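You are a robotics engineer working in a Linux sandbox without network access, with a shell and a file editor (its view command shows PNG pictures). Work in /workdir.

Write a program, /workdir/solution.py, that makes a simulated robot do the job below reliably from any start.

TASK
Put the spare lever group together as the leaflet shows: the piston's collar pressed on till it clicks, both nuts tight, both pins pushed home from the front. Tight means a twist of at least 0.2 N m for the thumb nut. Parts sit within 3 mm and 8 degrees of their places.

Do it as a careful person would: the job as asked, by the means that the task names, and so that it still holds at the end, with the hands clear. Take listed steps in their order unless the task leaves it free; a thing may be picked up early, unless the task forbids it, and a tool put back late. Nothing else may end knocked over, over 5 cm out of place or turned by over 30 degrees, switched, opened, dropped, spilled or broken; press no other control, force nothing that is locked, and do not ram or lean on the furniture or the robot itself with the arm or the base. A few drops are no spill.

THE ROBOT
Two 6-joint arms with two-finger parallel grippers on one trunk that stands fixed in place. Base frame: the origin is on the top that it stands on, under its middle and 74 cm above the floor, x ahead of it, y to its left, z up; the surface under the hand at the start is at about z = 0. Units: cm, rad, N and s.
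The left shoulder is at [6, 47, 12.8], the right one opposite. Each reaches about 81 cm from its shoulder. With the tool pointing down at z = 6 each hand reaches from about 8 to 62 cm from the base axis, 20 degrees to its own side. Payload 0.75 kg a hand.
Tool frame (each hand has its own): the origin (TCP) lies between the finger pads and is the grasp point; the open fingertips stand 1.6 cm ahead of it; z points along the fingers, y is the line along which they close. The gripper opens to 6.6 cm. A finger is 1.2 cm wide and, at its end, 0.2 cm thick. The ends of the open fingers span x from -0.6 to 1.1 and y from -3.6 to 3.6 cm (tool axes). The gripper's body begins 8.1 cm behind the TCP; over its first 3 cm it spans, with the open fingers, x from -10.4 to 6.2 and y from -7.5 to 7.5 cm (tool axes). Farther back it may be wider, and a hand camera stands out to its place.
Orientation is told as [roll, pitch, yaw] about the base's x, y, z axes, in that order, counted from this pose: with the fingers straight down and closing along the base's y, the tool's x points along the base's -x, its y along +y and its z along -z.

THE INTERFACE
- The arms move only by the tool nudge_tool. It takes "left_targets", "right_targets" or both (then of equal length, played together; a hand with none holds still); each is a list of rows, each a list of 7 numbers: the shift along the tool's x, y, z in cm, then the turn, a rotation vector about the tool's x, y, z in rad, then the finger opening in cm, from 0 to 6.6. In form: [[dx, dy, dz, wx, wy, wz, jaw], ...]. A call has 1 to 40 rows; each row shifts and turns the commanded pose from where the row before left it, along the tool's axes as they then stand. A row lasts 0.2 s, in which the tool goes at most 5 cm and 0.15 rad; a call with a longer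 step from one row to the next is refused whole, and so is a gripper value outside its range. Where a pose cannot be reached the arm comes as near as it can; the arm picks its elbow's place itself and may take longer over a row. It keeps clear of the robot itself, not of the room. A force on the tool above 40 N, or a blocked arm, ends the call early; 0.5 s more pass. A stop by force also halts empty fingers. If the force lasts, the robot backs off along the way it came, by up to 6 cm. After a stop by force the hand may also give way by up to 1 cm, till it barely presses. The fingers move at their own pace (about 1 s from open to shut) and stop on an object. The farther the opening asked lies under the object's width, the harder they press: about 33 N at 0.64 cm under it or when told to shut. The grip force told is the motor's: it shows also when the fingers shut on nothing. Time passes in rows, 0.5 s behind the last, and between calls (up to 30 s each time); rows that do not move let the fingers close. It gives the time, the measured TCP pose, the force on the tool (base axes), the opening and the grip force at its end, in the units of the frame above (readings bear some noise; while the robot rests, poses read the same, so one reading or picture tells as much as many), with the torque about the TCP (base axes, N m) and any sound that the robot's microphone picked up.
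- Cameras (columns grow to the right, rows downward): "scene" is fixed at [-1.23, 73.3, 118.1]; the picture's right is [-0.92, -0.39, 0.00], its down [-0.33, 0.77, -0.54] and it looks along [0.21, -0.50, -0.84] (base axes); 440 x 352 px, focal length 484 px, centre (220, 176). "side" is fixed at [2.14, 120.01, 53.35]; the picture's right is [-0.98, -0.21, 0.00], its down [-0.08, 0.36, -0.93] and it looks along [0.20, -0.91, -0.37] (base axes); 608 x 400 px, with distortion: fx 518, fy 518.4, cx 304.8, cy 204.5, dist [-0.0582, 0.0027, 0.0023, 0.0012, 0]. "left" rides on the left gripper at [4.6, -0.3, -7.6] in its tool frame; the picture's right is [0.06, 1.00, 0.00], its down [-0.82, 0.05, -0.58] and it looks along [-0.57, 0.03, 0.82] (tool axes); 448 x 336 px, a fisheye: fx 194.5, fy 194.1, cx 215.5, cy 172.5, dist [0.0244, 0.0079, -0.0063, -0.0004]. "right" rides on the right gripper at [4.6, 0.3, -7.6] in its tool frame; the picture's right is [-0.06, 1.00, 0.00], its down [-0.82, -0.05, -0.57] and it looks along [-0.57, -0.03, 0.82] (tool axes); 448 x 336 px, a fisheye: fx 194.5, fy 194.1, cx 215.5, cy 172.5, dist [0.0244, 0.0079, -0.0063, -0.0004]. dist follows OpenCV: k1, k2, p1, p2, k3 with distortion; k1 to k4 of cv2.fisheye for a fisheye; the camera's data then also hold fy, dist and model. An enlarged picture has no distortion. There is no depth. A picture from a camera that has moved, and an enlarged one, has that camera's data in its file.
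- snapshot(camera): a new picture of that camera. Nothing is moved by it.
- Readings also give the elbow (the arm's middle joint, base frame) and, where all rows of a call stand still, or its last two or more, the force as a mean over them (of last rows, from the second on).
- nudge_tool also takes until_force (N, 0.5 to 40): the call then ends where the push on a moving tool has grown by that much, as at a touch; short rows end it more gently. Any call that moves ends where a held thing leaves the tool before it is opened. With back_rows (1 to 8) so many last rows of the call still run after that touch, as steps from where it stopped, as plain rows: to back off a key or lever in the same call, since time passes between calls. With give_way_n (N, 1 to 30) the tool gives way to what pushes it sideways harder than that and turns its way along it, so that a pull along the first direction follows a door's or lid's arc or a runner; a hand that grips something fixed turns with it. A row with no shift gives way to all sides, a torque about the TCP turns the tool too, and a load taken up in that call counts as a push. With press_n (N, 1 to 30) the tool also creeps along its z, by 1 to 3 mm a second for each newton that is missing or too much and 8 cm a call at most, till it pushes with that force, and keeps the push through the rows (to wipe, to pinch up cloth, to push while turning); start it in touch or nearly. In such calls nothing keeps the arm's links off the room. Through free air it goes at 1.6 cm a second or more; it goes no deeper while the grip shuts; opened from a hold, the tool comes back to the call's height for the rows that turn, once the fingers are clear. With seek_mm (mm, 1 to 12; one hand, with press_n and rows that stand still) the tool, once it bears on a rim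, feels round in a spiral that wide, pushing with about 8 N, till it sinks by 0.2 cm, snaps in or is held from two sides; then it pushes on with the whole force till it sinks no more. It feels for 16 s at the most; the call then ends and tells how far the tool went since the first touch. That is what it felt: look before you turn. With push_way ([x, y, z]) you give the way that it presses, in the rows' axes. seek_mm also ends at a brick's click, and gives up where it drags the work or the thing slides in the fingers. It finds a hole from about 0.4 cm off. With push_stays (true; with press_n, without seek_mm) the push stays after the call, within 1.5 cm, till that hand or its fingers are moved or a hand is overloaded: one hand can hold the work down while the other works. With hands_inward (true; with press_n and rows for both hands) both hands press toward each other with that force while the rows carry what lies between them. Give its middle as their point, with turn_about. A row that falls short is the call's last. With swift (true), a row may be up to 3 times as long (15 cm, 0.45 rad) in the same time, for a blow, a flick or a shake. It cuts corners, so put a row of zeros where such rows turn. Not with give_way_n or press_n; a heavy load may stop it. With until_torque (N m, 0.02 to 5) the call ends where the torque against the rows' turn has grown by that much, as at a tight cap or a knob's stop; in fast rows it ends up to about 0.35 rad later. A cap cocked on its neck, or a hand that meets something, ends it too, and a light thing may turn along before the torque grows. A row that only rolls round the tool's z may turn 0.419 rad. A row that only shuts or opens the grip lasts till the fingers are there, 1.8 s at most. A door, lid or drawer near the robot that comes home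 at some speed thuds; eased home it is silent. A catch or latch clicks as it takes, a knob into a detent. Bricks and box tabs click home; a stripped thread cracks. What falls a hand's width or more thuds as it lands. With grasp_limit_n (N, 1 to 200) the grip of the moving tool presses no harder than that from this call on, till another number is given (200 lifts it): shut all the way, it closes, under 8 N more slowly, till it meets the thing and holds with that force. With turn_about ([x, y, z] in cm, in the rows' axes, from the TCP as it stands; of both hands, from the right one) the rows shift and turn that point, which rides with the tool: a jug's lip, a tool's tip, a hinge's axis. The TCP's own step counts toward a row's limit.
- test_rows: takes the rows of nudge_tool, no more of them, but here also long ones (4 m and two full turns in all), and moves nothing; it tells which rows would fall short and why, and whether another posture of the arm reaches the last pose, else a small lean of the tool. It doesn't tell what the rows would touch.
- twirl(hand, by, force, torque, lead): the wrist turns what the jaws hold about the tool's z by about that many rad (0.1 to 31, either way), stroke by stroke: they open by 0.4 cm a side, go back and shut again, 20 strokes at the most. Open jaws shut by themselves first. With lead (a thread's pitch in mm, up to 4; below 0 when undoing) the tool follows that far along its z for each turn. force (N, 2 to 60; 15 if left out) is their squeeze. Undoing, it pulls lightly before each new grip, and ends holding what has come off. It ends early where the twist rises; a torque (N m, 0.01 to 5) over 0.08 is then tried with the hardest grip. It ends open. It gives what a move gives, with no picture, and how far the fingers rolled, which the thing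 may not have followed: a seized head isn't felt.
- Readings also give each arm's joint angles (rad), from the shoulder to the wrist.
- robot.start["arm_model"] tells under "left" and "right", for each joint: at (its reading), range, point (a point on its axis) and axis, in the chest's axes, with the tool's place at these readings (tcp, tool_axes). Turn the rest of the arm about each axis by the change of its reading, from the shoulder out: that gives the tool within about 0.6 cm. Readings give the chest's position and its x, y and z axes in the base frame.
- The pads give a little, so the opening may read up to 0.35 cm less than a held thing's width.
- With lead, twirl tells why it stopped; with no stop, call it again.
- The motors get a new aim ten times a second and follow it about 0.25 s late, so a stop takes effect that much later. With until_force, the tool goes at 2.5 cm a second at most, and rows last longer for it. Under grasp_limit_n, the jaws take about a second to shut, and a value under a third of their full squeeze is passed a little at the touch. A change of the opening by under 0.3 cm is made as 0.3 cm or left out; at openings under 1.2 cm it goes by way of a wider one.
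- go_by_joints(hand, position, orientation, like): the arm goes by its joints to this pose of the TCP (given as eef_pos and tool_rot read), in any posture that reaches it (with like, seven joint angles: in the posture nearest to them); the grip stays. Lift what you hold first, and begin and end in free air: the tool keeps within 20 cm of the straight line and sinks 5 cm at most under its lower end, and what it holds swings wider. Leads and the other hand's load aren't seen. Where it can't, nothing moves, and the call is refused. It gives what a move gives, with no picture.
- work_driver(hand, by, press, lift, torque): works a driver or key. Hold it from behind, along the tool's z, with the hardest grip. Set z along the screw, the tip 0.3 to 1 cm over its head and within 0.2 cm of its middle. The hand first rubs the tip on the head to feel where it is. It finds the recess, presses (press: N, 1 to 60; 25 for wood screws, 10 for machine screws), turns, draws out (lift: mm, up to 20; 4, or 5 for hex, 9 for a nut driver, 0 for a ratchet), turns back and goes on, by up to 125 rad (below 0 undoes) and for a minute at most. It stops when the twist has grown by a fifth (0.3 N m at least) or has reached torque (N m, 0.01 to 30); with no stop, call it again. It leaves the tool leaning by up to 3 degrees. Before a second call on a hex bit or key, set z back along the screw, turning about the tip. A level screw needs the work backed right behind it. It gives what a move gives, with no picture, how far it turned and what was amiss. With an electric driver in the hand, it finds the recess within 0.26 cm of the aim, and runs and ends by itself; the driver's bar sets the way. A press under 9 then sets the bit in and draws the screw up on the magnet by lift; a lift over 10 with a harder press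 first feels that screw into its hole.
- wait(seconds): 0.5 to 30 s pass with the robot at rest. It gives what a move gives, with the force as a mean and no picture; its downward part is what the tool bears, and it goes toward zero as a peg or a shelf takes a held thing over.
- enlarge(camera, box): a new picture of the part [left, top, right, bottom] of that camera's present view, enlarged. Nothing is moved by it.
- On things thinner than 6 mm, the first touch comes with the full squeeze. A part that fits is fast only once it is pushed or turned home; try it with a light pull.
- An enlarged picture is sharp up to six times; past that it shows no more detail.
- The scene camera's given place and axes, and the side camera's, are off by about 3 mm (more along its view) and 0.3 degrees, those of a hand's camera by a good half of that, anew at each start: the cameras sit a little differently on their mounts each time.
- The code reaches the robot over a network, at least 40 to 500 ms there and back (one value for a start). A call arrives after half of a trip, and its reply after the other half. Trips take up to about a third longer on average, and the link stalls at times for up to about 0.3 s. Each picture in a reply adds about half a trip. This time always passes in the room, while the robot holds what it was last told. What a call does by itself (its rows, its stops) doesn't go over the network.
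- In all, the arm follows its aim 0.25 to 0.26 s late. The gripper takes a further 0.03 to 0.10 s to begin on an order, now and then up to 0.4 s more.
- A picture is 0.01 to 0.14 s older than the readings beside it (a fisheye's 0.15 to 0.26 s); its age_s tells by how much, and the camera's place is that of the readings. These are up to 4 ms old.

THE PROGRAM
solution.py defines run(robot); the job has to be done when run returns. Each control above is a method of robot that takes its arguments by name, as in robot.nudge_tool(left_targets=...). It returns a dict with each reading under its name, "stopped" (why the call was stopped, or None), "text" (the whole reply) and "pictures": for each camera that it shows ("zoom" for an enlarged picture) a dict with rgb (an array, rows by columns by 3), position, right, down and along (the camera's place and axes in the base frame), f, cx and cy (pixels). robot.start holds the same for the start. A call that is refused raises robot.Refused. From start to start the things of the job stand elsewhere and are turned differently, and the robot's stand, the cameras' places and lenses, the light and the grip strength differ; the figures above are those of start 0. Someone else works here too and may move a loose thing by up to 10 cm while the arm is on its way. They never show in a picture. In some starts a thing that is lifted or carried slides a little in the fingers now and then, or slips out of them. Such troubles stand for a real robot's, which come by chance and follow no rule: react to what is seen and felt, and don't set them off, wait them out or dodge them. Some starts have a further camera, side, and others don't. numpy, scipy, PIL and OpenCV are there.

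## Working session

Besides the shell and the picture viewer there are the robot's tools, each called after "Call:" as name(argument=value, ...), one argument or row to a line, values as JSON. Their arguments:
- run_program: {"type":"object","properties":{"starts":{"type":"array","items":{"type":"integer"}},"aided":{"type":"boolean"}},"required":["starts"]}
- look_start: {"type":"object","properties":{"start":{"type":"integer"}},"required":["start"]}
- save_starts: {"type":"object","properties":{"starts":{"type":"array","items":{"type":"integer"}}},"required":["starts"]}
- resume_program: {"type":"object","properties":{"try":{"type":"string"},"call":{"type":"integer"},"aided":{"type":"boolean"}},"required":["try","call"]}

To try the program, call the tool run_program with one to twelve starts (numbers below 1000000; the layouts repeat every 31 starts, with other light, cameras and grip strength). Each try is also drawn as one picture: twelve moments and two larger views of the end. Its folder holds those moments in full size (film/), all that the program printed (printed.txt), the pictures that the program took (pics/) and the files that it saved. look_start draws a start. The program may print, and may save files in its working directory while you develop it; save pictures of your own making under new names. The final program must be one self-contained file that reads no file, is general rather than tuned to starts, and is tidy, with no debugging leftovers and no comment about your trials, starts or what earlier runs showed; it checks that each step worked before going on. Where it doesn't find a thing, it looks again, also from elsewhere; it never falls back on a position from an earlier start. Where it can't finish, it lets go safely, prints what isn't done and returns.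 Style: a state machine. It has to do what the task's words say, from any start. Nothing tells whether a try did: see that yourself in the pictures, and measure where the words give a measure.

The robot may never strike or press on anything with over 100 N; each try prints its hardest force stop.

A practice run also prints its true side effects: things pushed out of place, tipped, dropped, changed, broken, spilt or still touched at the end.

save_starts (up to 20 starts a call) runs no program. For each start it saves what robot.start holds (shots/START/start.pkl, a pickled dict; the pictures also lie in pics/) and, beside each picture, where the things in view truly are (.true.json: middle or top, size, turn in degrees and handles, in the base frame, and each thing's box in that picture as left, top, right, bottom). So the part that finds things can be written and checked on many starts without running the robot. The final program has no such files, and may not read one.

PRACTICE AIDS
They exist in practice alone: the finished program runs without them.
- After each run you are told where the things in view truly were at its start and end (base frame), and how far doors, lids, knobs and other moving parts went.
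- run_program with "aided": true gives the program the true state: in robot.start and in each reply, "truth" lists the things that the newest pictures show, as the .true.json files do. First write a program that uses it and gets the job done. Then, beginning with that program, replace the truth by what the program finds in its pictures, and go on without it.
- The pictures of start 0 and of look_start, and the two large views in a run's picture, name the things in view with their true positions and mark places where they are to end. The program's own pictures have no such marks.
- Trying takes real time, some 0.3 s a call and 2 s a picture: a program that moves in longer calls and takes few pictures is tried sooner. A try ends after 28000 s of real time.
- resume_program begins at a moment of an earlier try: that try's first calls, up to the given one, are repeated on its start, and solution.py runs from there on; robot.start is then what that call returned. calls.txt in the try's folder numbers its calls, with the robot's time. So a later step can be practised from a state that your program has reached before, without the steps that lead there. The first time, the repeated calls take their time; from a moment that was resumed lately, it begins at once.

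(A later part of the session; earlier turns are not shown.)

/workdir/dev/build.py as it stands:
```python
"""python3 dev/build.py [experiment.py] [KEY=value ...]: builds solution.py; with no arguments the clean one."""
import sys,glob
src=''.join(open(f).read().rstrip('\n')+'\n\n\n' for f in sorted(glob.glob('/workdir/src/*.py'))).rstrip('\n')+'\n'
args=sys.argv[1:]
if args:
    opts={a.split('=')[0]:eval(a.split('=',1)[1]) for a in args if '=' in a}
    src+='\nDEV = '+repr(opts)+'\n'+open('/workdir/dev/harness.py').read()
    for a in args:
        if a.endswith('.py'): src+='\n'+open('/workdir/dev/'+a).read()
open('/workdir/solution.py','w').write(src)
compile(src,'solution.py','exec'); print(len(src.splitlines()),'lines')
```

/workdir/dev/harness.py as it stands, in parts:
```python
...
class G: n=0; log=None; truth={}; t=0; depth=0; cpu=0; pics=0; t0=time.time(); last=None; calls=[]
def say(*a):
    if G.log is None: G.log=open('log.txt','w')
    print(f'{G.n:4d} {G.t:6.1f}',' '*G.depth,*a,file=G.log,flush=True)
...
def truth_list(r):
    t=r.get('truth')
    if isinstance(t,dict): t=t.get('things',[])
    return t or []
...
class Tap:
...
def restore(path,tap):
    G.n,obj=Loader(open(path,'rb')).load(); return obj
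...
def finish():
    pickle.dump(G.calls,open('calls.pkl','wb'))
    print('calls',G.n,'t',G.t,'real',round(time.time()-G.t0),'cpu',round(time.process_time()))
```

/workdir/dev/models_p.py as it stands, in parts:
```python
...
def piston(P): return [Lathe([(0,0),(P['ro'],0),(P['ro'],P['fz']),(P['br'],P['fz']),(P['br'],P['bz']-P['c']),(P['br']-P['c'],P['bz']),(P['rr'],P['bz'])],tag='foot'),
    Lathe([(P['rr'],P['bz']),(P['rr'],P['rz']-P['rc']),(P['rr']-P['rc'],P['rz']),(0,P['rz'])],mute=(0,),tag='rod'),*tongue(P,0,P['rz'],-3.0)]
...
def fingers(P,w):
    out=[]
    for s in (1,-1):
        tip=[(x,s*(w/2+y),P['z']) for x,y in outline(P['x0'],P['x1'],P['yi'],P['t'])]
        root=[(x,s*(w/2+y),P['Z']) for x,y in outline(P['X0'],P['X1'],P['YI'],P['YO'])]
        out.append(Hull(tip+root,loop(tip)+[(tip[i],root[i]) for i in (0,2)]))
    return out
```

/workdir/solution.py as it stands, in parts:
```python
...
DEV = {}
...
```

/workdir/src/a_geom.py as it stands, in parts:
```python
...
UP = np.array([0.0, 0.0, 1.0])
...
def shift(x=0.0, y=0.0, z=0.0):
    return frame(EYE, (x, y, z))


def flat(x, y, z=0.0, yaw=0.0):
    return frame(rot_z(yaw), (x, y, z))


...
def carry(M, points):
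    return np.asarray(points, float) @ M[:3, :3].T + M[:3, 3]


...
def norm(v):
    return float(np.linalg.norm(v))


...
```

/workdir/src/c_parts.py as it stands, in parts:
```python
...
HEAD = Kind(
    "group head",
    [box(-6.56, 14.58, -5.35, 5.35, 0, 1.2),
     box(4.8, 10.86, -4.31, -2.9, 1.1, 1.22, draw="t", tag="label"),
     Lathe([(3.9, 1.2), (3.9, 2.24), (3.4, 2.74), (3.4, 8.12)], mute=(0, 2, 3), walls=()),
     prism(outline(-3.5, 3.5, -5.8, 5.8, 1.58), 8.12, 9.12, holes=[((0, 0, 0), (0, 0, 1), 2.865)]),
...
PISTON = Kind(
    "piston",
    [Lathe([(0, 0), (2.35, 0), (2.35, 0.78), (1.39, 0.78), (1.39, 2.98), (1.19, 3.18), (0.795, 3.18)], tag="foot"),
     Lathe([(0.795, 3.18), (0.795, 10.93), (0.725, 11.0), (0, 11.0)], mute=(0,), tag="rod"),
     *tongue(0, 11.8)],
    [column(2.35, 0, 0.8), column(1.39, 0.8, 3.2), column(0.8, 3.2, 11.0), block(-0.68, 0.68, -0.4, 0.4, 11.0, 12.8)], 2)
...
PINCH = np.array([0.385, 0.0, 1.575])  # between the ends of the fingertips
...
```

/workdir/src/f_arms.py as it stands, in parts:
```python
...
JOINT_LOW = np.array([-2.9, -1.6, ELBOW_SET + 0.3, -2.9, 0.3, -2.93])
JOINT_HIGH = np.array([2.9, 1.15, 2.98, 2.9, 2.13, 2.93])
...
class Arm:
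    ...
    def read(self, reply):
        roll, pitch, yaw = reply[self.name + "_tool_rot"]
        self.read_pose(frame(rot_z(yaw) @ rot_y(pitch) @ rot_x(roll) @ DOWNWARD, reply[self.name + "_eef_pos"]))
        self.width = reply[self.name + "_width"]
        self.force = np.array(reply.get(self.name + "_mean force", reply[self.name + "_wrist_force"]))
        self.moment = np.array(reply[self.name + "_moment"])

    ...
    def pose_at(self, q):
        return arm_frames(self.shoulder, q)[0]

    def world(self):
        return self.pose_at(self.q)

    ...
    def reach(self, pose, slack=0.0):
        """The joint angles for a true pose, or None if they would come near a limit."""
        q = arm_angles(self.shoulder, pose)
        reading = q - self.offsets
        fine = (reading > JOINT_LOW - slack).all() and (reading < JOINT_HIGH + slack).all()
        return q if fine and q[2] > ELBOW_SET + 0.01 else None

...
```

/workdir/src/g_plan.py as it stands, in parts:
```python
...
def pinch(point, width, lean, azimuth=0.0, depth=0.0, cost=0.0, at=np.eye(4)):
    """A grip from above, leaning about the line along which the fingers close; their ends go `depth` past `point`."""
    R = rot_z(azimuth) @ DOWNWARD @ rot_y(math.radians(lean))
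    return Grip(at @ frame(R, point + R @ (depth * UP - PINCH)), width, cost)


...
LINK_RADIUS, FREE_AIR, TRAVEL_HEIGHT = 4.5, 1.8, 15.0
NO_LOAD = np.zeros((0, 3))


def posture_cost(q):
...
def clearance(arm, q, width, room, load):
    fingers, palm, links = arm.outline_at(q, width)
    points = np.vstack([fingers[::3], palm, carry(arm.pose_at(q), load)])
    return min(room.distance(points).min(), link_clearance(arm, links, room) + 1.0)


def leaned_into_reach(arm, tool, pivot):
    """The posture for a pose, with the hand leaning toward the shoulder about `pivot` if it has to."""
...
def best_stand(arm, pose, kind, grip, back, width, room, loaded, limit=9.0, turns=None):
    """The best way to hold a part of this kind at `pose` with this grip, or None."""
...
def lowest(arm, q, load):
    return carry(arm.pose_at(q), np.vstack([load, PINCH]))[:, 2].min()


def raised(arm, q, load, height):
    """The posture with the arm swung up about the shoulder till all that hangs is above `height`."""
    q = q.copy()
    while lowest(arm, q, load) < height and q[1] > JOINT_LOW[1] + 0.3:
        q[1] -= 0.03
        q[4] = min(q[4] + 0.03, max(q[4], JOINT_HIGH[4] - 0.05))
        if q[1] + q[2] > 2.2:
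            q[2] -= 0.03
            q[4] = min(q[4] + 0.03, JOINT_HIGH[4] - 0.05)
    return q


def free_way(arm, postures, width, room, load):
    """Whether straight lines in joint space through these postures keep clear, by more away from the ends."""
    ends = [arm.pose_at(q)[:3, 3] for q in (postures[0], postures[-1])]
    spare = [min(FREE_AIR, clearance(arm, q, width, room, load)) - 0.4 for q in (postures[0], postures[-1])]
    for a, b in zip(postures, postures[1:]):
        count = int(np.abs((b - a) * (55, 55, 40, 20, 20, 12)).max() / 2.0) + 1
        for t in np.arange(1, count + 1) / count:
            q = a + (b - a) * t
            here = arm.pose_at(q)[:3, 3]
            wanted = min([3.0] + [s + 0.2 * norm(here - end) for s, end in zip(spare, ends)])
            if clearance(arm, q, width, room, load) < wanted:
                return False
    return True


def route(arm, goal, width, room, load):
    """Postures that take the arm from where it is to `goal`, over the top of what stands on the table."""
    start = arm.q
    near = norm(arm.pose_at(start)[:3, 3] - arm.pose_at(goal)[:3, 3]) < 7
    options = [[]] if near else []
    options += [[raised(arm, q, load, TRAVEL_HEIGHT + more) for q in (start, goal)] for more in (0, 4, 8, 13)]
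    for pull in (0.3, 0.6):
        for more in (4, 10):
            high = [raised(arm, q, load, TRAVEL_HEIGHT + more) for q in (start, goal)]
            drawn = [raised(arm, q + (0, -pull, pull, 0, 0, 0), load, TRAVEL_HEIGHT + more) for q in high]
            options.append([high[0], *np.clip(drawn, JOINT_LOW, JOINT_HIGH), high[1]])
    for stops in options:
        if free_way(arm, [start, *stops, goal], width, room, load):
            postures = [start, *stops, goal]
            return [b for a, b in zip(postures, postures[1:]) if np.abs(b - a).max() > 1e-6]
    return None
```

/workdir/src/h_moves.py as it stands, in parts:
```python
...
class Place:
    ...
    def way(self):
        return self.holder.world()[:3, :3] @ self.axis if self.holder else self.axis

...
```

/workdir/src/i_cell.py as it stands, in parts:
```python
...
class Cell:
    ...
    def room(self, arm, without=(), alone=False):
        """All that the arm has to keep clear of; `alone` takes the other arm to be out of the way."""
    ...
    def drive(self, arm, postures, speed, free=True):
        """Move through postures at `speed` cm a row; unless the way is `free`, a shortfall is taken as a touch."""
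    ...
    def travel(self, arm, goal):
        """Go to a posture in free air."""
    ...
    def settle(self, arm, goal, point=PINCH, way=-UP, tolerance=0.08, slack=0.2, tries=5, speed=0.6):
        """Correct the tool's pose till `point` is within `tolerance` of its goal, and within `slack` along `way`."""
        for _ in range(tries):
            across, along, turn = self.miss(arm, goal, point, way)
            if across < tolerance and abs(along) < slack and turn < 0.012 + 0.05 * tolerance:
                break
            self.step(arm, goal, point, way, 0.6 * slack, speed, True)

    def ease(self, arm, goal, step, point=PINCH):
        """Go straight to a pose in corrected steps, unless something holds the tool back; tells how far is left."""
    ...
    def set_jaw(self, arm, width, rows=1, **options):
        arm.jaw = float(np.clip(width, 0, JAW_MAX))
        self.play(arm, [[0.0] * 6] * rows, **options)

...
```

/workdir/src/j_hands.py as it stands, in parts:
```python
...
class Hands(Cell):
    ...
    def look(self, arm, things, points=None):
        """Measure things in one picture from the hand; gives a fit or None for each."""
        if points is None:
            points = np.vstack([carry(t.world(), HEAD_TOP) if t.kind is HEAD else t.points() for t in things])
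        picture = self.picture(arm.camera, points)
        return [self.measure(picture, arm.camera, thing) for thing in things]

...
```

View /tmp/m.png

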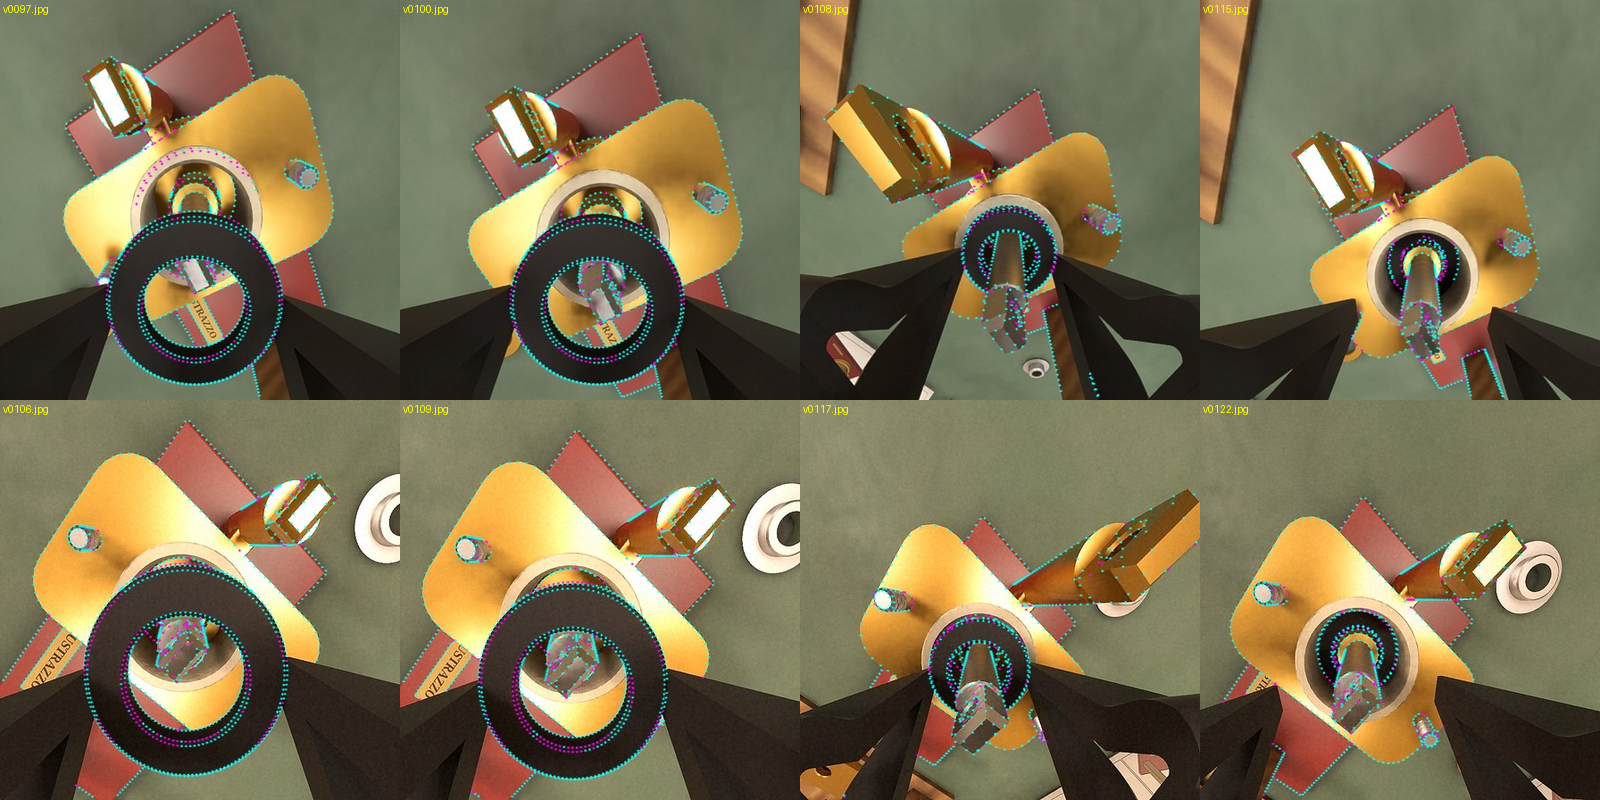

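```bash
cd /workdir; cat > dev/tr.py <<'E'
"""python3 dev/tr.py run name [from] : the truth of a thing over the calls"""
import sys,pickle,glob
C=pickle.load(open(glob.glob(f'/workdir/runs/{sys.argv[1]}*/calls.pkl')[0],'rb')); last=None
for n,name,k,r in C:
    if len(sys.argv)>3 and n<int(sys.argv[3]): continue
    t=r.get('truth'); t=t.get('things',[]) if isinstance(t,dict) else t or []
    s=[(x['centre'],x['yaw'],x['tilt']) for x in t if sys.argv[2] in x['name']]
    if s and s!=last: print(n,name,r.get('t'),s); last=s
E
python3 dev/tr.py 018_start0 seal 105; python3 dev/tr.py 018_start9 seal 112; python3 dev/tr.py 018_start9 liner 40; cut -c1-200 runs/018_start9/log.txt | sed -n '/ 117 /,/CHECKPOINT 2/p'; ls runs/018_start0/pics | tail -3
```

```text
105 nudge_tool 145.7 [([27.0, 2.0, 12.5], -20.0, 1), ([28.5, 39.6, 0.4], -136.0, 0)]
106 nudge_tool 146.7 [([27.0, 1.8, 11.4], -20.0, 1), ([28.5, 39.6, 0.4], -136.0, 0)]
107 nudge_tool 147.7 [([27.0, 1.9, 10.1], -20.0, 1), ([28.5, 39.6, 0.4], -136.0, 0)]
109 nudge_tool 149.3 [([27.1, 1.9, 10.2], -20.0, 2), ([28.5, 39.6, 0.4], -136.0, 0)]
111 nudge_tool 151.3 [([27.1, 1.9, 9.9], -20.0, 2), ([28.5, 39.6, 0.4], -136.0, 0)]
112 nudge_tool 152.4 [([27.1, 1.9, 9.8], -20.0, 0), ([28.5, 39.6, 0.4], -136.0, 0)]
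113 nudge_tool 153.8 [([27.0, 2.0, 5.9], -23.0, 17), ([28.5, 39.6, 0.4], -136.0, 0)]
112 nudge_tool 164.9 [([32.2, -2.9, 14.9], 38.0, 1), ([10.3, 25.7, 0.4], -172.0, 0)]
113 nudge_tool 165.9 [([32.3, -3.0, 13.2], 38.0, 1), ([10.3, 25.7, 0.4], -172.0, 0)]
114 nudge_tool 166.8 [([32.3, -2.8, 12.3], 38.0, 1), ([10.3, 25.7, 0.4], -172.0, 0)]
115 nudge_tool 167.8 [([32.3, -2.8, 11.5], 38.0, 1), ([10.3, 25.7, 0.4], -172.0, 0)]
116 nudge_tool 168.8 [([32.4, -2.8, 10.2], 38.0, 1), ([10.3, 25.7, 0.4], -172.0, 0)]
118 nudge_tool 170.2 [([32.4, -2.8, 10.0], 38.0, 1), ([10.3, 25.7, 0.4], -172.0, 0)]
119 nudge_tool 171.2 [([32.4, -2.7, 9.9], 38.0, 1), ([10.3, 25.7, 0.4], -172.0, 0)]
120 nudge_tool 173.0 [([32.3, -2.7, 5.9], 40.0, 13), ([10.3, 25.7, 0.4], -172.0, 0)]
40 nudge_tool 52.3 [([32.3, -2.5, 12.7], 109.0, 1)]
42 nudge_tool 54.2 [([32.3, -2.6, 11.7], 109.0, 1)]
43 nudge_tool 55.2 [([32.4, -2.6, 10.8], 109.0, 1)]
44 nudge_tool 56.2 [([32.3, -2.7, 10.0], 109.0, 1)]
45 nudge_tool 57.2 [([32.3, -2.7, 9.4], 109.0, 1)]
46 nudge_tool 58.2 [([32.3, -2.7, 8.4], 109.0, 1)]
47 nudge_tool 59.1 [([32.3, -2.7, 7.7], 109.0, 1)]
48 nudge_tool 61.4 [([32.3, -2.7, 6.4], 108.0, 0)]
71 nudge_tool 102.0 [([32.3, -2.7, 6.4], 110.0, 0)]
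78 nudge_tool 108.8 [([32.3, -2.8, 6.4], 110.0, 0)]
81 nudge_tool 111.8 [([32.3, -2.7, 6.4], 110.0, 0)]
82 nudge_tool 112.8 [([32.4, -2.7, 6.4], 110.0, 0)]
 117  168.8     see seal OK score 0.62 n 240 chi 1.9 off [-0.    0.01 -0.08] [0.1 0.5 0.3] sd 0.07 err [-0.12 -0.15  0.11] tilt 0.6/1 yaw -40.3/38.0 cpu 0.1
 117  168.8     see group head OK score 0.75 n 322 chi 3.4 off [-0.04 -0.03  0.09] [-0. -0.  0.] sd 0.06 err [-0.11 -0.2   0.04] tilt 0.1/0 yaw -85.0/-84.0 cpu 0.1
 117  168.8     see piston OK score 0.82 n 165 chi 1.8 off [ 0.01 -0.03  0.07] [ 0.1 -0.   0.1] sd 0.06 err [-0.1  -0.23  0.06] tilt 0.3/0 yaw -84.9/-84.0 cpu 0.0
 117  168.8     settled across 0.05 along -0.00 turn 0.8 band [0.18 1.25 0.29 0.19 0.11 0.15]
 117  168.8   ease(right,_,1.20,_)
 118  170.2    . nudge r 2  pos [32.77 -3.03 11.38] F [-3.2 -5.1  0.7] M [ 0.01  0.   -0.06] w 4.66 3.4 
 119  171.2    . nudge r 2  pos [32.79 -3.02 11.28] F [-5.9 -8.2 -2.1] M [ 0.16 -0.06 -0.06] w 4.66 3.1 
 119  171.2    -> 0.09
 119  171.2  let_go(right,_,_,_)
 120  173.0   . nudge r 3 {'grasp_limit_n': 200} pos [32.79 -3.01 11.27] F [1.2 3.7 1.8] M [-0.16  0.01  0.02] w 5.66 0.0 
 120  173.0   withdraw(right,_,_)
 121  174.3    . nudge r 4  pos [32.78 -2.95 14.96] F [-0.7  0.1 -5. ] M [ 0.16 -0.07  0.04] w 5.66 0.1 
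 122  174.3    see group head OK score 0.77 n 470 chi 6.8 off [-0.01  0.05 -0.1 ] [-0.   0.1  0. ] sd 0.05 err [-0.11 -0.2   0.04] tilt 0.1/0 yaw -85.0/-84.0 cpu 0.2
 122  174.3    see piston OK score 0.73 n 216 chi 1.0 off [ 0.01  0.02 -0.03] [0.1 0.1 0.1] sd 0.05 err [-0.1  -0.23  0.06] tilt 0.2/0 yaw -84.9/-84.0 cpu 0.1
 122  174.3    see seal OK score 0.56 n 157 chi 27.1 off [-0.06  0.74 -1.35] [-0.2  0.   0. ] sd 0.27 err [-0.05 -0.25 -0.13] tilt 0.2/13 yaw -40.0/40.0 cpu 0.0
 122  174.3  CHECKPOINT 2 122
130_zoom.png
138_zoom.json
138_zoom.png
```

```bash
cd /workdir; ls runs/003_start0 runs/003_start0/pics | head -80; ls /tmp/*.png | head -50
```

```text
runs/003_start0:
board_right.png
board_scene.png
calls.txt
film
film.png
head_side.png
leaf_left.png
leaf_left_a.png
leaf_left_b.png
leaf_left_c.png
leaf_left_d.png
leaf_scene.png
leaf_side.png
pics
printed.txt
solution.py

runs/003_start0/pics:
000_left.json
000_left.png
000_right.json
000_right.png
000_scene.json
000_scene.png
000_side.json
000_side.png
001_zoom.json
001_zoom.png
002_zoom.json
002_zoom.png
003_zoom.json
003_zoom.png
004_zoom.json
004_zoom.png
005_zoom.json
005_zoom.png
006_zoom.json
006_zoom.png
007_zoom.json
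007_zoom.png
008_zoom.json
008_zoom.png
009_zoom.json
009_zoom.png
010_zoom.json
010_zoom.png
/tmp/leaf4.png
/tmp/leaf_left.png
/tmp/leaf_scene.png
/tmp/leaf_side.png
/tmp/m.png
/tmp/m1.png
/tmp/m2.png
/tmp/s0.png
/tmp/s1.png
/tmp/scenes0.png
/tmp/scenes1.png
/tmp/scenes2.png
```

```bash
cd /workdir; python3 -c "
from PIL import Image
for f in ['/tmp/leaf4.png','/tmp/leaf_left.png','/tmp/leaf_side.png']: print(Image.open(f).size)"
```

```text
(1344, 1344)
(896, 896)
(1216, 794)
```

View /tmp/leaf4.png

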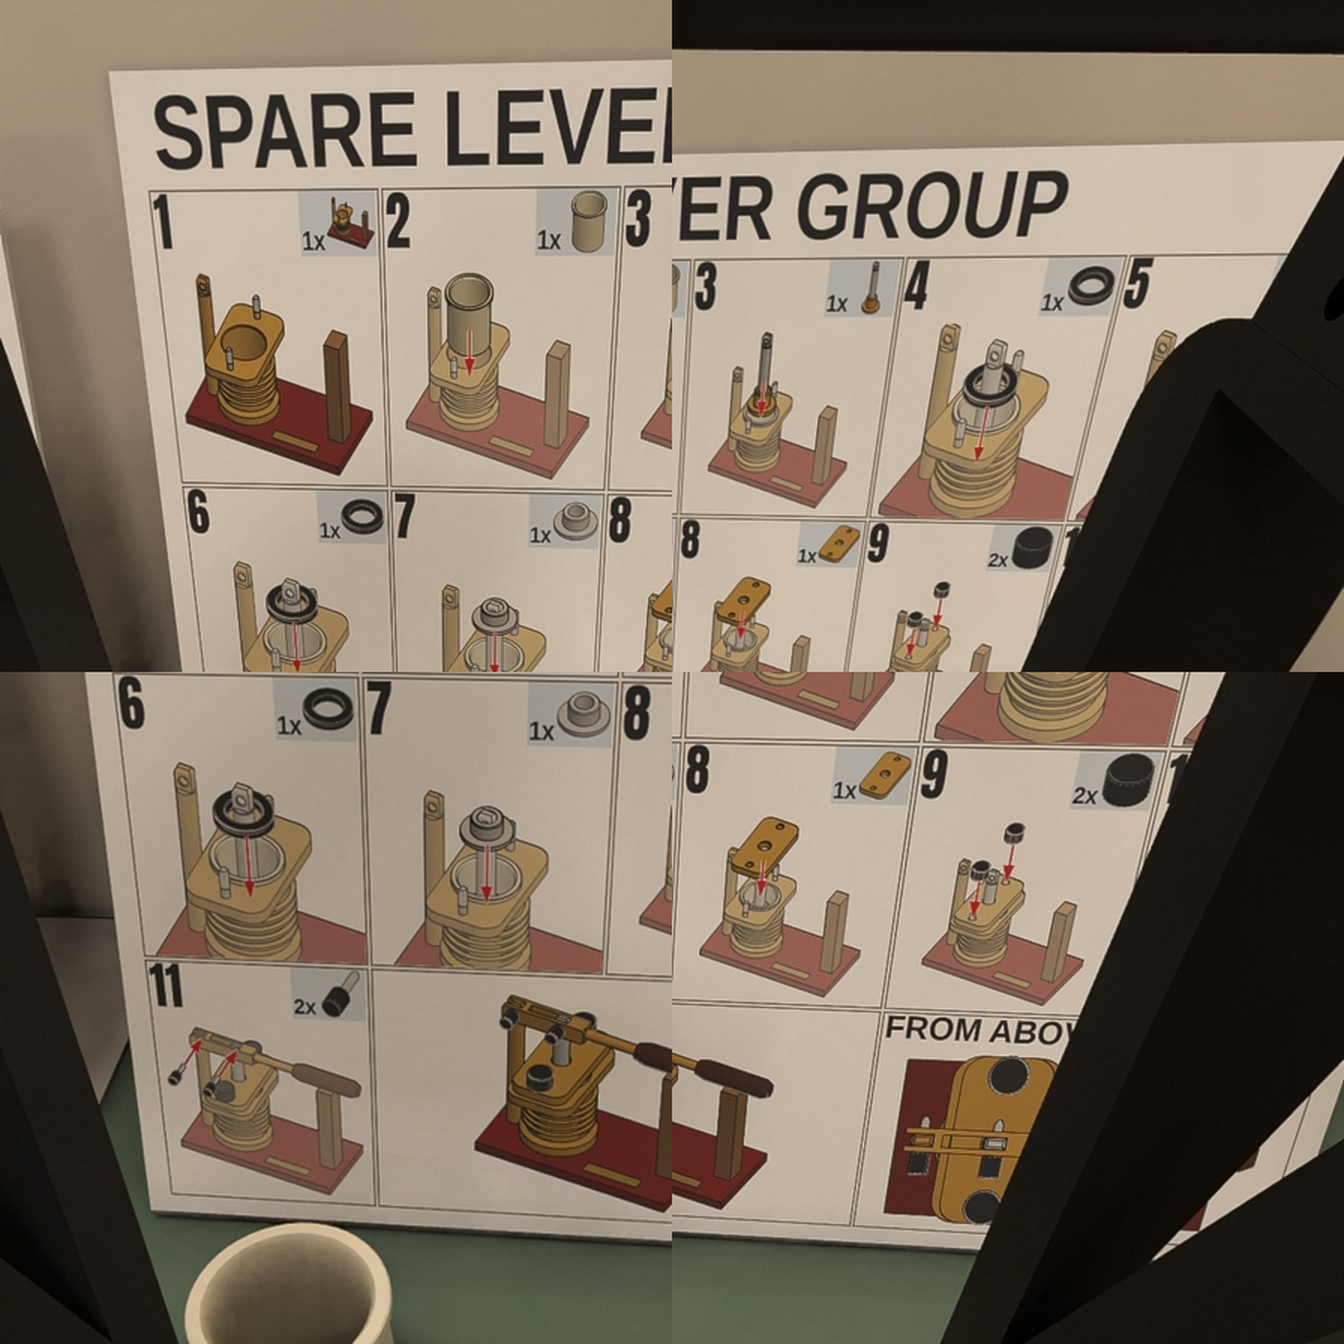

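```bash
cd /workdir; python3 - <<'E'
p='src/g_plan.py'; s=open(p).read()
s=s.replace('''NO_LOAD = np.zeros((0, 3))
''','''NO_LOAD = np.zeros((0, 3))
BETWEEN_FINGERS = PINCH - np.outer(np.arange(0, 8, 1.5), UP)
''')
s=s.replace('''    points = np.vstack([fingers[::3], palm, carry(arm.pose_at(q), load)])
''','''    points = np.vstack([fingers[::3], palm, carry(arm.pose_at(q), np.vstack([load, BETWEEN_FINGERS]))])
''')
a=s.index('def raised('); b=s.index('def free_way(')
s=s[:a]+'''def lifted(arm, q, load, height):
    """The posture with the hand straight above, leaning if it has to, and all that hangs above `height`."""
    tool, rise = arm.pose_at(q), height - lowest(arm, q, load)
    above = leaned_into_reach(arm, shift(z=rise) @ tool, carry(tool, PINCH) + UP * rise) if rise > 0 else q
    return swung_up(arm, q, load, height) if above is None or np.abs(above - q).max() > 1.0 else above


def swung_up(arm, q, load, height):
    """The posture with the arm swung up about the shoulder till all that hangs is above `height`."""
    q = q.copy()
    while lowest(arm, q, load) < height and q[1] > JOINT_LOW[1] + 0.3:
        q[1] -= 0.03
        q[4] = min(q[4] + 0.03, max(q[4], JOINT_HIGH[4] - 0.05))
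        if q[1] + q[2] > 2.2:
            q[2] -= 0.03
            q[4] = min(q[4] + 0.03, JOINT_HIGH[4] - 0.05)
    return q


'''+s[b:]
a=s.index('def route(')
s=s[:a]+'''def route(arm, goal, width, room, load):
    """Postures that take the arm from where it is to `goal`, over the top of what stands on the table."""
    start = arm.q

    def detours():
        if norm(arm.pose_at(start)[:3, 3] - arm.pose_at(goal)[:3, 3]) < 7:
            yield []
        for pull, rise in itertools.product((0, 0.3, 0.6), (lifted, swung_up)):
            for height in TRAVEL_HEIGHT + np.array([0, 4, 8, 13]):
                high = [rise(arm, q, load, height) for q in (start, goal)]
                drawn = [swung_up(arm, q + (0, -pull, pull, 0, 0, 0), load, height) for q in high if pull]
                yield [high[0], *(np.clip(q, JOINT_LOW, JOINT_HIGH) for q in drawn), high[1]]

    for stops in detours():
        postures = [start, *stops, goal]
        if free_way(arm, postures, width, room, load):
            return [b for a, b in zip(postures, postures[1:]) if np.abs(b - a).max() > 1e-6]
    return None
'''
open(p,'w').write(s)
E
python3 dev/build.py x1.py
```

```text
1790 lines
```

Call:
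run_program(
  starts=[0,9,16],
  aided=true,
)

```text
start 0: the program ran to its end; ended at 242 s after 181 calls; force stops 0; side effects: none; picture: runs/019_start0/film.png
truly, at the start (base frame, cm): spare group head middle [27.0, 6.0, 7.9], turned 89.0 degrees; cylinder liner middle [47.2, 15.1, 3.2], turned 58.0 degrees; piston middle [42.8, 34.7, 6.4], turned -104.0 degrees; piston seal middle [23.0, 31.2, 0.4], turned -112.0 degrees; piston seal middle [28.5, 39.6, 0.4], turned -136.0 degrees; spacer ring middle [39.2, 6.1, 0.4], turned 13.0 degrees; cylinder cover middle [29.2, -18.7, 2.3], turned -63.0 degrees; hand lever middle [42.4, -19.5, 3.9], turned -63.0 degrees; cross pin middle [36.0, -26.0, 3.4], turned -63.0 degrees; cross pin middle [38.2, -30.4, 3.4], turned -63.0 degrees; piston collar middle [34.5, 25.3, 0.8], turned -52.0 degrees; thumb nut middle [26.9, -29.9, 1.6], turned -63.0 degrees; thumb nut middle [31.8, -35.2, 1.6], turned 98.0 degrees; parts board middle [34.3, -23.4, 2.4], turned -63.0 degrees; lever group leaflet middle [64.3, 2.2, 13.3], turned -91.0 degrees; mill crank middle [41.6, 49.2, 16.3], turned -90.0 degrees
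truly, at the end (base frame, cm): spare group head middle [27.0, 6.0, 7.9], turned 89.0 degrees; cylinder liner middle [26.9, 2.0, 6.4], turned 134.0 degrees; piston middle [27.0, 2.0, 9.4], turned -91.0 degrees; piston seal middle [27.0, 2.0, 5.8], turned -24.0 degrees; piston seal middle [27.1, 2.0, 8.3], turned 140.0 degrees; spacer ring middle [26.9, 2.0, 6.6], turned -60.0 degrees; cylinder cover middle [29.2, -18.7, 2.3], turned -63.0 degrees; hand lever middle [42.4, -19.5, 3.9], turned -63.0 degrees; cross pin middle [36.0, -26.0, 3.4], turned -63.0 degrees; cross pin middle [38.2, -30.4, 3.4], turned -63.0 degrees; piston collar middle [34.5, 25.3, 0.8], turned -52.0 degrees; thumb nut middle [26.9, -29.9, 1.6], turned -63.0 degrees; thumb nut middle [31.8, -35.2, 1.6], turned 98.0 degrees; parts board middle [34.3, -23.4, 2.4], turned -63.0 degrees; lever group leaflet middle [64.3, 2.2, 13.3], turned -91.0 degrees
   put(cell,thing,place,[head]+done[1:2]); done.append(thing)
    ~~~^^^^^^^^^^^^^^^^^^^^^^^^^^^^^^^^^^^
  File "solution.py", line 1769, in put
    say('PLAN',thing.kind.name,move.arm.name,f'cost {move.cost:.2f} grip {move.grip.cost:.2f} direct {move.place is place} cpu {time.process_time()-t0:.1f}')
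                               ^^^^^^^^
AttributeError: 'NoneType' object has no attribute 'arm'

calls 181 t 241.6 real 160 cpu 30

start 9: the program ran to its end; ended at 147 s after 97 calls; force stops 0; side effects: none; picture: runs/019_start9/film.png
truly, at the start (base frame, cm): spare group head middle [32.7, -6.7, 7.9], turned -84.0 degrees; cylinder liner middle [19.4, 9.4, 3.2], turned 123.0 degrees; piston middle [39.7, 23.3, 6.4], turned -118.0 degrees; piston seal middle [19.2, -1.9, 0.4], turned -154.0 degrees; piston seal middle [10.3, 25.7, 0.4], turned -172.0 degrees; spacer ring middle [48.1, -1.4, 0.4], turned 65.0 degrees; cylinder cover middle [30.1, -25.4, 2.3], turned -89.0 degrees; hand lever middle [41.7, -31.7, 3.9], turned -89.0 degrees; cross pin middle [33.2, -34.8, 3.4], turned -89.0 degrees; cross pin middle [33.3, -39.8, 3.4], turned -89.0 degrees; piston collar middle [37.6, 8.9, 0.8], turned -92.0 degrees; thumb nut middle [23.3, -34.5, 1.6], turned -89.0 degrees; thumb nut middle [23.4, -40.5, 1.6], turned -89.0 degrees; crank nut middle [41.6, 43.4, 16.3], turned -90.0 degrees; mill crank middle [41.6, 39.2, 16.3], turned -90.0 degrees; mill hopper middle [41.6, 43.4, 11.5], turned -90.0 degrees
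truly, at the end (base frame, cm): spare group head middle [32.7, -6.7, 7.9], turned -84.0 degrees; cylinder liner middle [32.3, -2.7, 6.4], turned 109.0 degrees; piston middle [32.2, -2.7, 9.4], turned -85.0 degrees; piston seal middle [19.2, -2.0, 0.4], turned -152.0 degrees; piston seal middle [10.3, 25.7, 0.4], turned -172.0 degrees; spacer ring middle [48.1, -1.4, 0.4], turned 65.0 degrees; cylinder cover middle [30.1, -25.4, 2.3], turned -89.0 degrees; hand lever middle [41.7, -31.7, 3.9], turned -89.0 degrees; cross pin middle [33.2, -34.8, 3.4], turned -89.0 degrees; cross pin middle [33.3, -39.8, 3.4], turned -89.0 degrees; piston collar middle [37.6, 8.9, 0.8], turned -92.0 degrees; thumb nut middle [23.3, -34.5, 1.6], turned -89.0 degrees; crank nut middle [41.6, 43.4, 16.3], turned -90.0 degrees; mill crank middle [41.6, 39.2, 16.3], turned -90.0 degrees; mill hopper middle [41.6, 43.4, 11.5], turned -90.0 degrees; ring burr middle [41.6, 43.4, 8.0], turned -90.0 degrees
 drive
    self.play(arm, arm.rows_through(postures, speed) + [[0.0] * 6])
    ~~~~~~~~~^^^^^^^^^^^^^^^^^^^^^^^^^^^^^^^^^^^^^^^^^^^^^^^^^^^^^^
  File "solution.py", line 1293, in play
    raise Trouble(f"the {arm.name} arm stopped: {reply['stopped']}")
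<run_path>.Trouble: the right arm stopped: stopped in row 3 (right hand): the held thing left the tool; the commanded pose is now the measured one

calls 97 t 146.5 real 78 cpu 7

start 16: the program ran to its end; ended at 196 s after 153 calls; force stops 0; side effects: none; picture: runs/019_start16/film.png
truly, at the start (base frame, cm): spare group head middle [35.6, 6.4, 7.9], turned -90.0 degrees; cylinder liner middle [36.7, 22.9, 3.2], turned 1.0 degrees; piston middle [34.5, 36.6, 6.4], turned -33.0 degrees; piston seal middle [23.4, 14.6, 0.4], turned 15.0 degrees; piston seal middle [47.1, -5.9, 0.4], turned -91.0 degrees; spacer ring middle [20.8, 31.1, 0.4], turned -153.0 degrees; cylinder cover middle [32.2, -17.2, 2.3], turned -88.0 degrees; hand lever middle [43.9, -23.4, 3.9], turned -88.0 degrees; cross pin middle [35.4, -26.6, 3.4], turned -88.0 degrees; cross pin middle [35.6, -31.6, 3.4], turned -88.0 degrees; piston collar middle [49.3, 21.4, 0.8], turned -111.0 degrees; thumb nut middle [25.5, -26.5, 1.6], turned -88.0 degrees; thumb nut middle [25.7, -32.5, 1.6], turned -88.0 degrees; parts board middle [34.9, -23.7, 2.4], turned -88.0 degrees; lever group leaflet middle [64.7, 3.1, 13.3], turned -89.0 degrees
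truly, at the end (base frame, cm): spare group head middle [35.6, 6.4, 7.9], turned -90.0 degrees; cylinder liner middle [35.5, 10.4, 6.4], turned -111.0 degrees; piston middle [35.5, 10.5, 9.4], turned -90.0 degrees; piston seal middle [35.6, 10.5, 4.2], turned 137.0 degrees; piston seal middle [45.6, 2.5, 0.4], turned -91.0 degrees; spacer ring middle [35.6, 10.5, 5.0], turned -157.0 degrees; cylinder cover middle [32.2, -17.2, 2.3], turned -88.0 degrees; hand lever middle [43.9, -23.4, 3.9], turned -88.0 degrees; cross pin middle [35.4, -26.6, 3.4], turned -88.0 degrees; cross pin middle [35.6, -31.6, 3.4], turned -88.0 degrees; piston collar middle [49.3, 21.4, 0.8], turned -111.0 degrees; thumb nut middle [25.5, -26.5, 1.6], turned -88.0 degrees; thumb nut middle [25.7, -32.5, 1.6], turned -88.0 degrees; lever group leaflet middle [64.7, 3.1, 13.3], turned -89.0 degrees; parts board middle [34.9, -23.7, 2.4], turned -88.0 degrees
[1:2]); done.append(thing)
    ~~~^^^^^^^^^^^^^^^^^^^^^^^^^^^^^^^^^^^
  File "solution.py", line 1770, in put
    cell.take(thing,move)
    ~~~~~~~~~^^^^^^^^^^^^
  File "solution.py", line 1676, in g
    try: r=f(self,*a,**k)
           ~^^^^^^^^^^^^^
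  File "solution.py", line 1482, in take
    raise Trouble(f"the {kind.name} is not where it was")
<run_path>.Trouble: the seal is not where it was

calls 153 t 196.3 real 118 cpu 14
```

```bash
cd /workdir; python3 dev/tr.py 019_start0 seal 105 | cut -c1-150 | tail -22;  python3 dev/tr.py 019_start0 spacer 130 | tail -5; echo; python3 dev/tr.py 019_start16 seal 100 | cut -c1-150| grep -A3 -B3 '4\.2\]' | head -12; python3 dev/tr.py 019_start16 spacer 135 | tail -5; echo; cut -c1-220 runs/019_start9/log.txt | sed -n '/PLAN seal/,/Traceback/p'; python3 dev/tr.py 019_start9 seal 85
```

```text
113 nudge_tool 149.7 [([27.0, 1.8, 10.2], -18.0, 0), ([28.5, 39.6, 0.4], -136.0, 0)]
114 nudge_tool 150.7 [([26.9, 1.8, 9.9], -18.0, 0), ([28.5, 39.6, 0.4], -136.0, 0)]
115 nudge_tool 152.5 [([27.0, 2.0, 5.9], -26.0, 20), ([28.5, 39.6, 0.4], -136.0, 0)]
146 nudge_tool 193.4 [([27.0, 2.0, 5.8], -24.0, 15), ([28.5, 39.6, 0.4], -136.0, 0)]
147 nudge_tool 195.7 [([27.0, 2.0, 5.8], -24.0, 14), ([28.5, 39.6, 0.4], -136.0, 0)]
158 nudge_tool 212.9 [([27.0, 2.0, 5.8], -24.0, 14), ([28.6, 39.8, 3.2], -137.0, 1)]
160 nudge_tool 215.5 [([27.0, 2.0, 5.8], -24.0, 14), ([28.6, 39.9, 15.0], -137.0, 0)]
161 nudge_tool 221.9 [([27.0, 2.0, 5.8], -24.0, 14), ([27.2, 1.9, 17.9], 147.0, 1)]
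163 nudge_tool 223.5 [([27.0, 2.0, 5.8], -24.0, 14), ([27.1, 1.9, 16.1], 147.0, 1)]
164 nudge_tool 224.5 [([27.0, 2.0, 5.8], -24.0, 14), ([27.1, 2.0, 16.9], 147.0, 0)]
166 nudge_tool 226.0 [([27.0, 2.0, 5.8], -24.0, 14), ([27.0, 2.0, 16.6], 147.0, 0)]
167 nudge_tool 227.0 [([27.0, 2.0, 5.8], -24.0, 14), ([27.0, 2.0, 15.7], 147.0, 0)]
168 nudge_tool 228.0 [([27.0, 2.0, 5.8], -24.0, 14), ([27.1, 2.0, 14.7], 147.0, 0)]
169 nudge_tool 229.1 [([27.0, 2.0, 5.8], -24.0, 14), ([27.1, 2.0, 13.7], 147.0, 1)]
170 nudge_tool 230.1 [([27.0, 2.0, 5.8], -24.0, 14), ([27.1, 2.0, 12.6], 147.0, 1)]
171 nudge_tool 231.1 [([27.0, 2.0, 5.8], -24.0, 14), ([27.1, 2.1, 11.6], 147.0, 0)]
172 nudge_tool 232.1 [([27.0, 2.0, 5.8], -24.0, 14), ([27.1, 2.1, 10.4], 147.0, 0)]
174 nudge_tool 233.6 [([27.0, 2.0, 5.8], -24.0, 14), ([27.0, 2.0, 10.4], 147.0, 1)]
175 nudge_tool 234.6 [([27.0, 2.0, 5.8], -24.0, 14), ([27.1, 2.1, 10.4], 147.0, 1)]
177 nudge_tool 236.7 [([27.0, 2.0, 5.8], -24.0, 14), ([27.1, 2.0, 10.4], 147.0, 1)]
178 nudge_tool 237.7 [([27.0, 2.0, 5.8], -24.0, 14), ([27.1, 2.0, 10.0], 147.0, 1)]
179 nudge_tool 239.5 [([27.0, 2.0, 5.8], -24.0, 14), ([27.1, 2.0, 8.3], 140.0, 42)]
143 nudge_tool 189.9 [([27.0, 2.0, 10.4], -62.0, 0)]
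144 nudge_tool 190.9 [([27.1, 2.0, 10.4], -62.0, 0)]
145 nudge_tool 192.0 [([27.1, 2.1, 9.8], -62.0, 0)]
146 nudge_tool 193.4 [([26.9, 2.0, 6.6], -60.0, 15)]
147 nudge_tool 195.7 [([26.9, 2.0, 6.6], -60.0, 14)]

109 nudge_tool 140.3 [([35.5, 10.3, 10.0], 134.0, 1), ([47.1, -5.9, 0.4], -91.0, 0)]
110 nudge_tool 141.7 [([35.6, 10.3, 6.0], 139.0, 22), ([47.1, -5.9, 0.4], -91.0, 0)]
111 nudge_tool 144.1 [([35.6, 10.3, 6.0], 139.0, 21), ([47.1, -5.9, 0.4], -91.0, 0)]
145 nudge_tool 184.3 [([35.6, 10.5, 4.2], 137.0, 0), ([47.1, -5.9, 0.4], -91.0, 0)]
152 nudge_tool 196.3 [([35.6, 10.5, 4.2], 137.0, 0), ([45.6, 2.5, 0.4], -91.0, 0)]
140 nudge_tool 178.8 [([35.6, 10.4, 10.3], -165.0, 1)]
142 nudge_tool 180.9 [([35.5, 10.4, 10.3], -165.0, 1)]
143 nudge_tool 181.9 [([35.4, 10.2, 10.3], -165.0, 1)]
144 nudge_tool 182.9 [([35.5, 10.3, 9.8], -165.0, 1)]
145 nudge_tool 184.3 [([35.6, 10.5, 5.0], -157.0, 0)]

  83  113.0  PLAN seal right cost 0.16 grip 0.07 direct True cpu 0.2
  83  113.0  take(seal,_)
  83  113.0   park(left)
  83  113.0    travel(left,_)
  84  122.3     . nudge l 40  pos [22.59 47.42 31.96] F [4.2 0.1 5.1] M [ 0.01 -0.08 -0.01] w 1.59 0.0 
  85  123.3     . nudge l 2  pos [22.15 47.59 31.77] F [ 5.  -0.8  6.5] M [-0.01  0.12  0.  ] w 1.59 0.2 
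  86  124.3   . nudge r 1  pos [ 21.58 -47.36  32.3 ] F [ 0.3 -1.6 -0.3] M [ 0.04 -0.17  0.06] w 6.22 0.1 
  86  124.3   travel(right,_)
  87  131.4    . nudge r 32  pos [18.51 -1.19 15.76] F [ -1.8 -12.8  -3. ] M [ 0.02  0.05 -0.04] w 6.22 0.0 
  88  133.3    . nudge r 7  pos [18.47 -1.09  7.5 ] F [0.2 1.7 3.9] M [-0.2   0.12 -0.02] w 6.22 0.1 
  89  133.3     see seal OK score 0.77 n 894 chi 5.4 off [ 0.11 -0.2   0.14] [-0.2  0.   0. ] sd 0.22 err [ 0.   -0.07 -0.01] tilt 0.0/0 yaw -154.0/-154.0 cpu 0.2
  90  135.8   . nudge r 8  pos [18.45 -1.33  2.77] F [0.1 2.3 4.3] M [-0.17  0.09 -0.05] w 6.22 0.0 
  90  135.8     settled across 0.19 along -0.01 turn 0.6 band [0.14 0.99 0.29 0.15 0.15 0.18]
  91  135.8     see seal OK score 0.70 n 900 chi 0.9 off [-0.   -0.03  0.02] [-0.3 -0.2 -0.1] sd 0.11 err [ 0.01 -0.08 -0.01] tilt 0.1/0 yaw -154.0/-154.0 cpu 0.1
  92  137.1   . nudge r 2  pos [18.68 -1.43  2.77] F [-1.6 -2.7 -0.4] M [-0.04  0.07 -0.01] w 6.22 0.0 
  93  138.1   . nudge r 2  pos [18.65 -1.19  2.73] F [1.6 7.  0.9] M [-0.25  0.02 -0.02] w 6.22 0.1 
  93  138.1     settled across 0.07 along -0.03 turn 0.8 band [0.15 0.99 0.29 0.16 0.15 0.19]
  93  138.1   ease(right,_,0.90)
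  94  139.1    . nudge r 2  pos [18.61 -1.3   2.19] F [0.1 1.7 3.1] M [-0.2   0.07  0.  ] w 6.22 0.1 
  95  140.1    . nudge r 2  pos [18.59 -1.35  1.47] F [-1.5 -3.5  2.3] M [-0.21  0.03  0.04] w 6.22 0.1 
  95  140.1    -> -0.09
  95  140.1     settled across 0.15 along -0.09 turn 0.3 band [0.15 0.99 0.29 0.16 0.15 0.19]
  96  144.4   . nudge r 1 {'grasp_limit_n': 1.5} pos [18.61 -1.29  1.43] F [-1.4 -5.2  4.8] M [ 0.11 -0.1   0.06] w 4.7 1.3 
  97  146.5   . nudge r 3  pos [18.55 -1.36  3.85] F [-1.5 -6.4 -1.1] M [0.18 0.01 0.02] w 2.92 0.1 ['stopped in row 3 (right hand): the held thing left the tool; the commanded pose is now the measured one']
  97  146.5  Traceback (most recent call last):
85 nudge_tool 123.3 [([19.2, -1.9, 0.4], -154.0, 0), ([10.3, 25.7, 0.4], -172.0, 0)]
97 nudge_tool 146.5 [([19.2, -2.0, 0.4], -152.0, 0), ([10.3, 25.7, 0.4], -172.0, 0)]
```

```bash
cd /workdir; grep CHECKPOINT runs/019_start0/log.txt; sed -n '112,120p' runs/019_start0/calls.txt | cut -c1-150; cat > dev/x5.py <<'E'
def rings():
    return [(t['centre'][2],t['tilt']) for t in truth_list(G.last) if t['name'] in('piston seal','spacer ring','piston','piston collar') and t['centre'][2]>3]
def run(robot):
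    tap=Tap(robot)
    try:
        cell,W,done=restore(DEV['ck'],tap); cell.robot=tap; G.last=robot.start
        head=W[HEAD][0]; piston=done[1]; arm=cell.arms[0]
        grip=pinch((0,0,11.45),0.8,0); room=cell.room(arm,done[1:],alone=True)
        st=best_stand(arm,piston.world(),PISTON,grip,UP*2,2.2,room,False)
        tool=lambda z=0,a=0: piston.world()@flat(0,0,z,a)@st.turn@grip.pose
        cell.set_jaw(arm,2.2,rows=4); cell.travel(arm,st.way[-1]); cell.look(arm,[head,piston])
        cell.settle(arm,tool(2)); cell.ease(arm,tool(),0.9); cell.settle(arm,tool()); cell.set_jaw(arm,0,grasp_limit_n=200)
        print('grip',arm.width,rings())
        def go(*ps):
            cell.drive(arm,[arm.reach(tool(z,a),.1) for z,a in ps],0.8,False); print(ps,rings()); 
        for m in DEV['moves']: go(*m)
        cell.set_jaw(arm,2,rows=3); print(rings())
    except Exception:
        say(traceback.format_exc()); print(traceback.format_exc()[-400:])
    finish()
E
python3 dev/build.py x1.py x5.py "ck='/workdir/runs/019_start0/ck_2.pkl'" "moves=[[(0.1,0.4)],[(0.1,-0.4)],[(0.1,0)],[(1.5,0)],[(0.1,0)],[(2.5,0)],[(0.1,0)]]"
```

```text
  50   64.9  CHECKPOINT 0 50
  81  108.5  CHECKPOINT 1 81
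 117  154.7  CHECKPOINT 2 117
 148  195.7  CHECKPOINT 3 148
 181  241.6  CHECKPOINT 4 181
112 148.6 s nudge_tool
113 149.7 s nudge_tool
114 150.7 s nudge_tool
115 152.5 s nudge_tool
116 154.7 s nudge_tool
117 154.8 s enlarge
118 156.9 s nudge_tool
119 160.9 s nudge_tool
120 163.0 s nudge_tool
1811 lines
```

Call:
resume_program(
  try="019_start0",
  call=117,
  aided=true,
)

```text
start 0: the program ran to its end; ended at 185 s after 20 calls; force stops 0; side effects: none; picture: runs/020_start0/film.png
truly, at the start (base frame, cm): spare group head middle [27.0, 6.0, 7.9], turned 89.0 degrees; cylinder liner middle [47.2, 15.1, 3.2], turned 58.0 degrees; piston middle [42.8, 34.7, 6.4], turned -104.0 degrees; piston seal middle [23.0, 31.2, 0.4], turned -112.0 degrees; piston seal middle [28.5, 39.6, 0.4], turned -136.0 degrees; spacer ring middle [39.2, 6.1, 0.4], turned 13.0 degrees; cylinder cover middle [29.2, -18.7, 2.3], turned -63.0 degrees; hand lever middle [42.4, -19.5, 3.9], turned -63.0 degrees; cross pin middle [36.0, -26.0, 3.4], turned -63.0 degrees; cross pin middle [38.2, -30.4, 3.4], turned -63.0 degrees; piston collar middle [34.5, 25.3, 0.8], turned -52.0 degrees; thumb nut middle [26.9, -29.9, 1.6], turned -63.0 degrees; thumb nut middle [31.8, -35.2, 1.6], turned 98.0 degrees; parts board middle [34.3, -23.4, 2.4], turned -63.0 degrees; lever group leaflet middle [64.3, 2.2, 13.3], turned -91.0 degrees; mill crank middle [41.6, 49.2, 16.3], turned -90.0 degrees
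truly, at the end (base frame, cm): spare group head middle [27.0, 6.0, 7.9], turned 89.0 degrees; cylinder liner middle [27.0, 1.9, 6.4], turned 134.0 degrees; piston middle [27.1, 1.9, 9.4], turned -91.0 degrees; piston seal middle [27.1, 1.9, 5.8], turned -24.0 degrees; piston seal middle [28.5, 39.6, 0.4], turned -136.0 degrees; spacer ring middle [39.2, 6.1, 0.4], turned 13.0 degrees; cylinder cover middle [29.2, -18.7, 2.3], turned -63.0 degrees; hand lever middle [42.4, -19.5, 3.9], turned -63.0 degrees; cross pin middle [36.0, -26.0, 3.4], turned -63.0 degrees; cross pin middle [38.2, -30.4, 3.4], turned -63.0 degrees; piston collar middle [34.5, 25.3, 0.8], turned -52.0 degrees; thumb nut middle [26.9, -29.9, 1.6], turned -63.0 degrees; thumb nut middle [31.8, -35.2, 1.6], turned 98.0 degrees; parts board middle [34.3, -23.4, 2.4], turned -63.0 degrees; lever group leaflet middle [64.3, 2.2, 13.3], turned -91.0 degrees
grip 0.8 [(9.4, 0), (6.0, 19)]
((0.1, 0.4),) [(9.8, 0), (6.4, 19)]
((0.1, -0.4),) [(9.8, 0), (6.3, 17)]
((0.1, 0),) [(9.8, 0), (6.3, 15)]
((1.5, 0),) [(11.5, 0), (7.9, 15)]
((0.1, 0),) [(9.5, 0), (5.9, 15)]
((2.5, 0),) [(12.0, 0), (8.4, 14)]
((0.1, 0),) [(9.7, 0), (6.1, 13)]
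[(9.4, 0), (5.8, 14)]
calls 137 t 185.2 real 96 cpu 1
```

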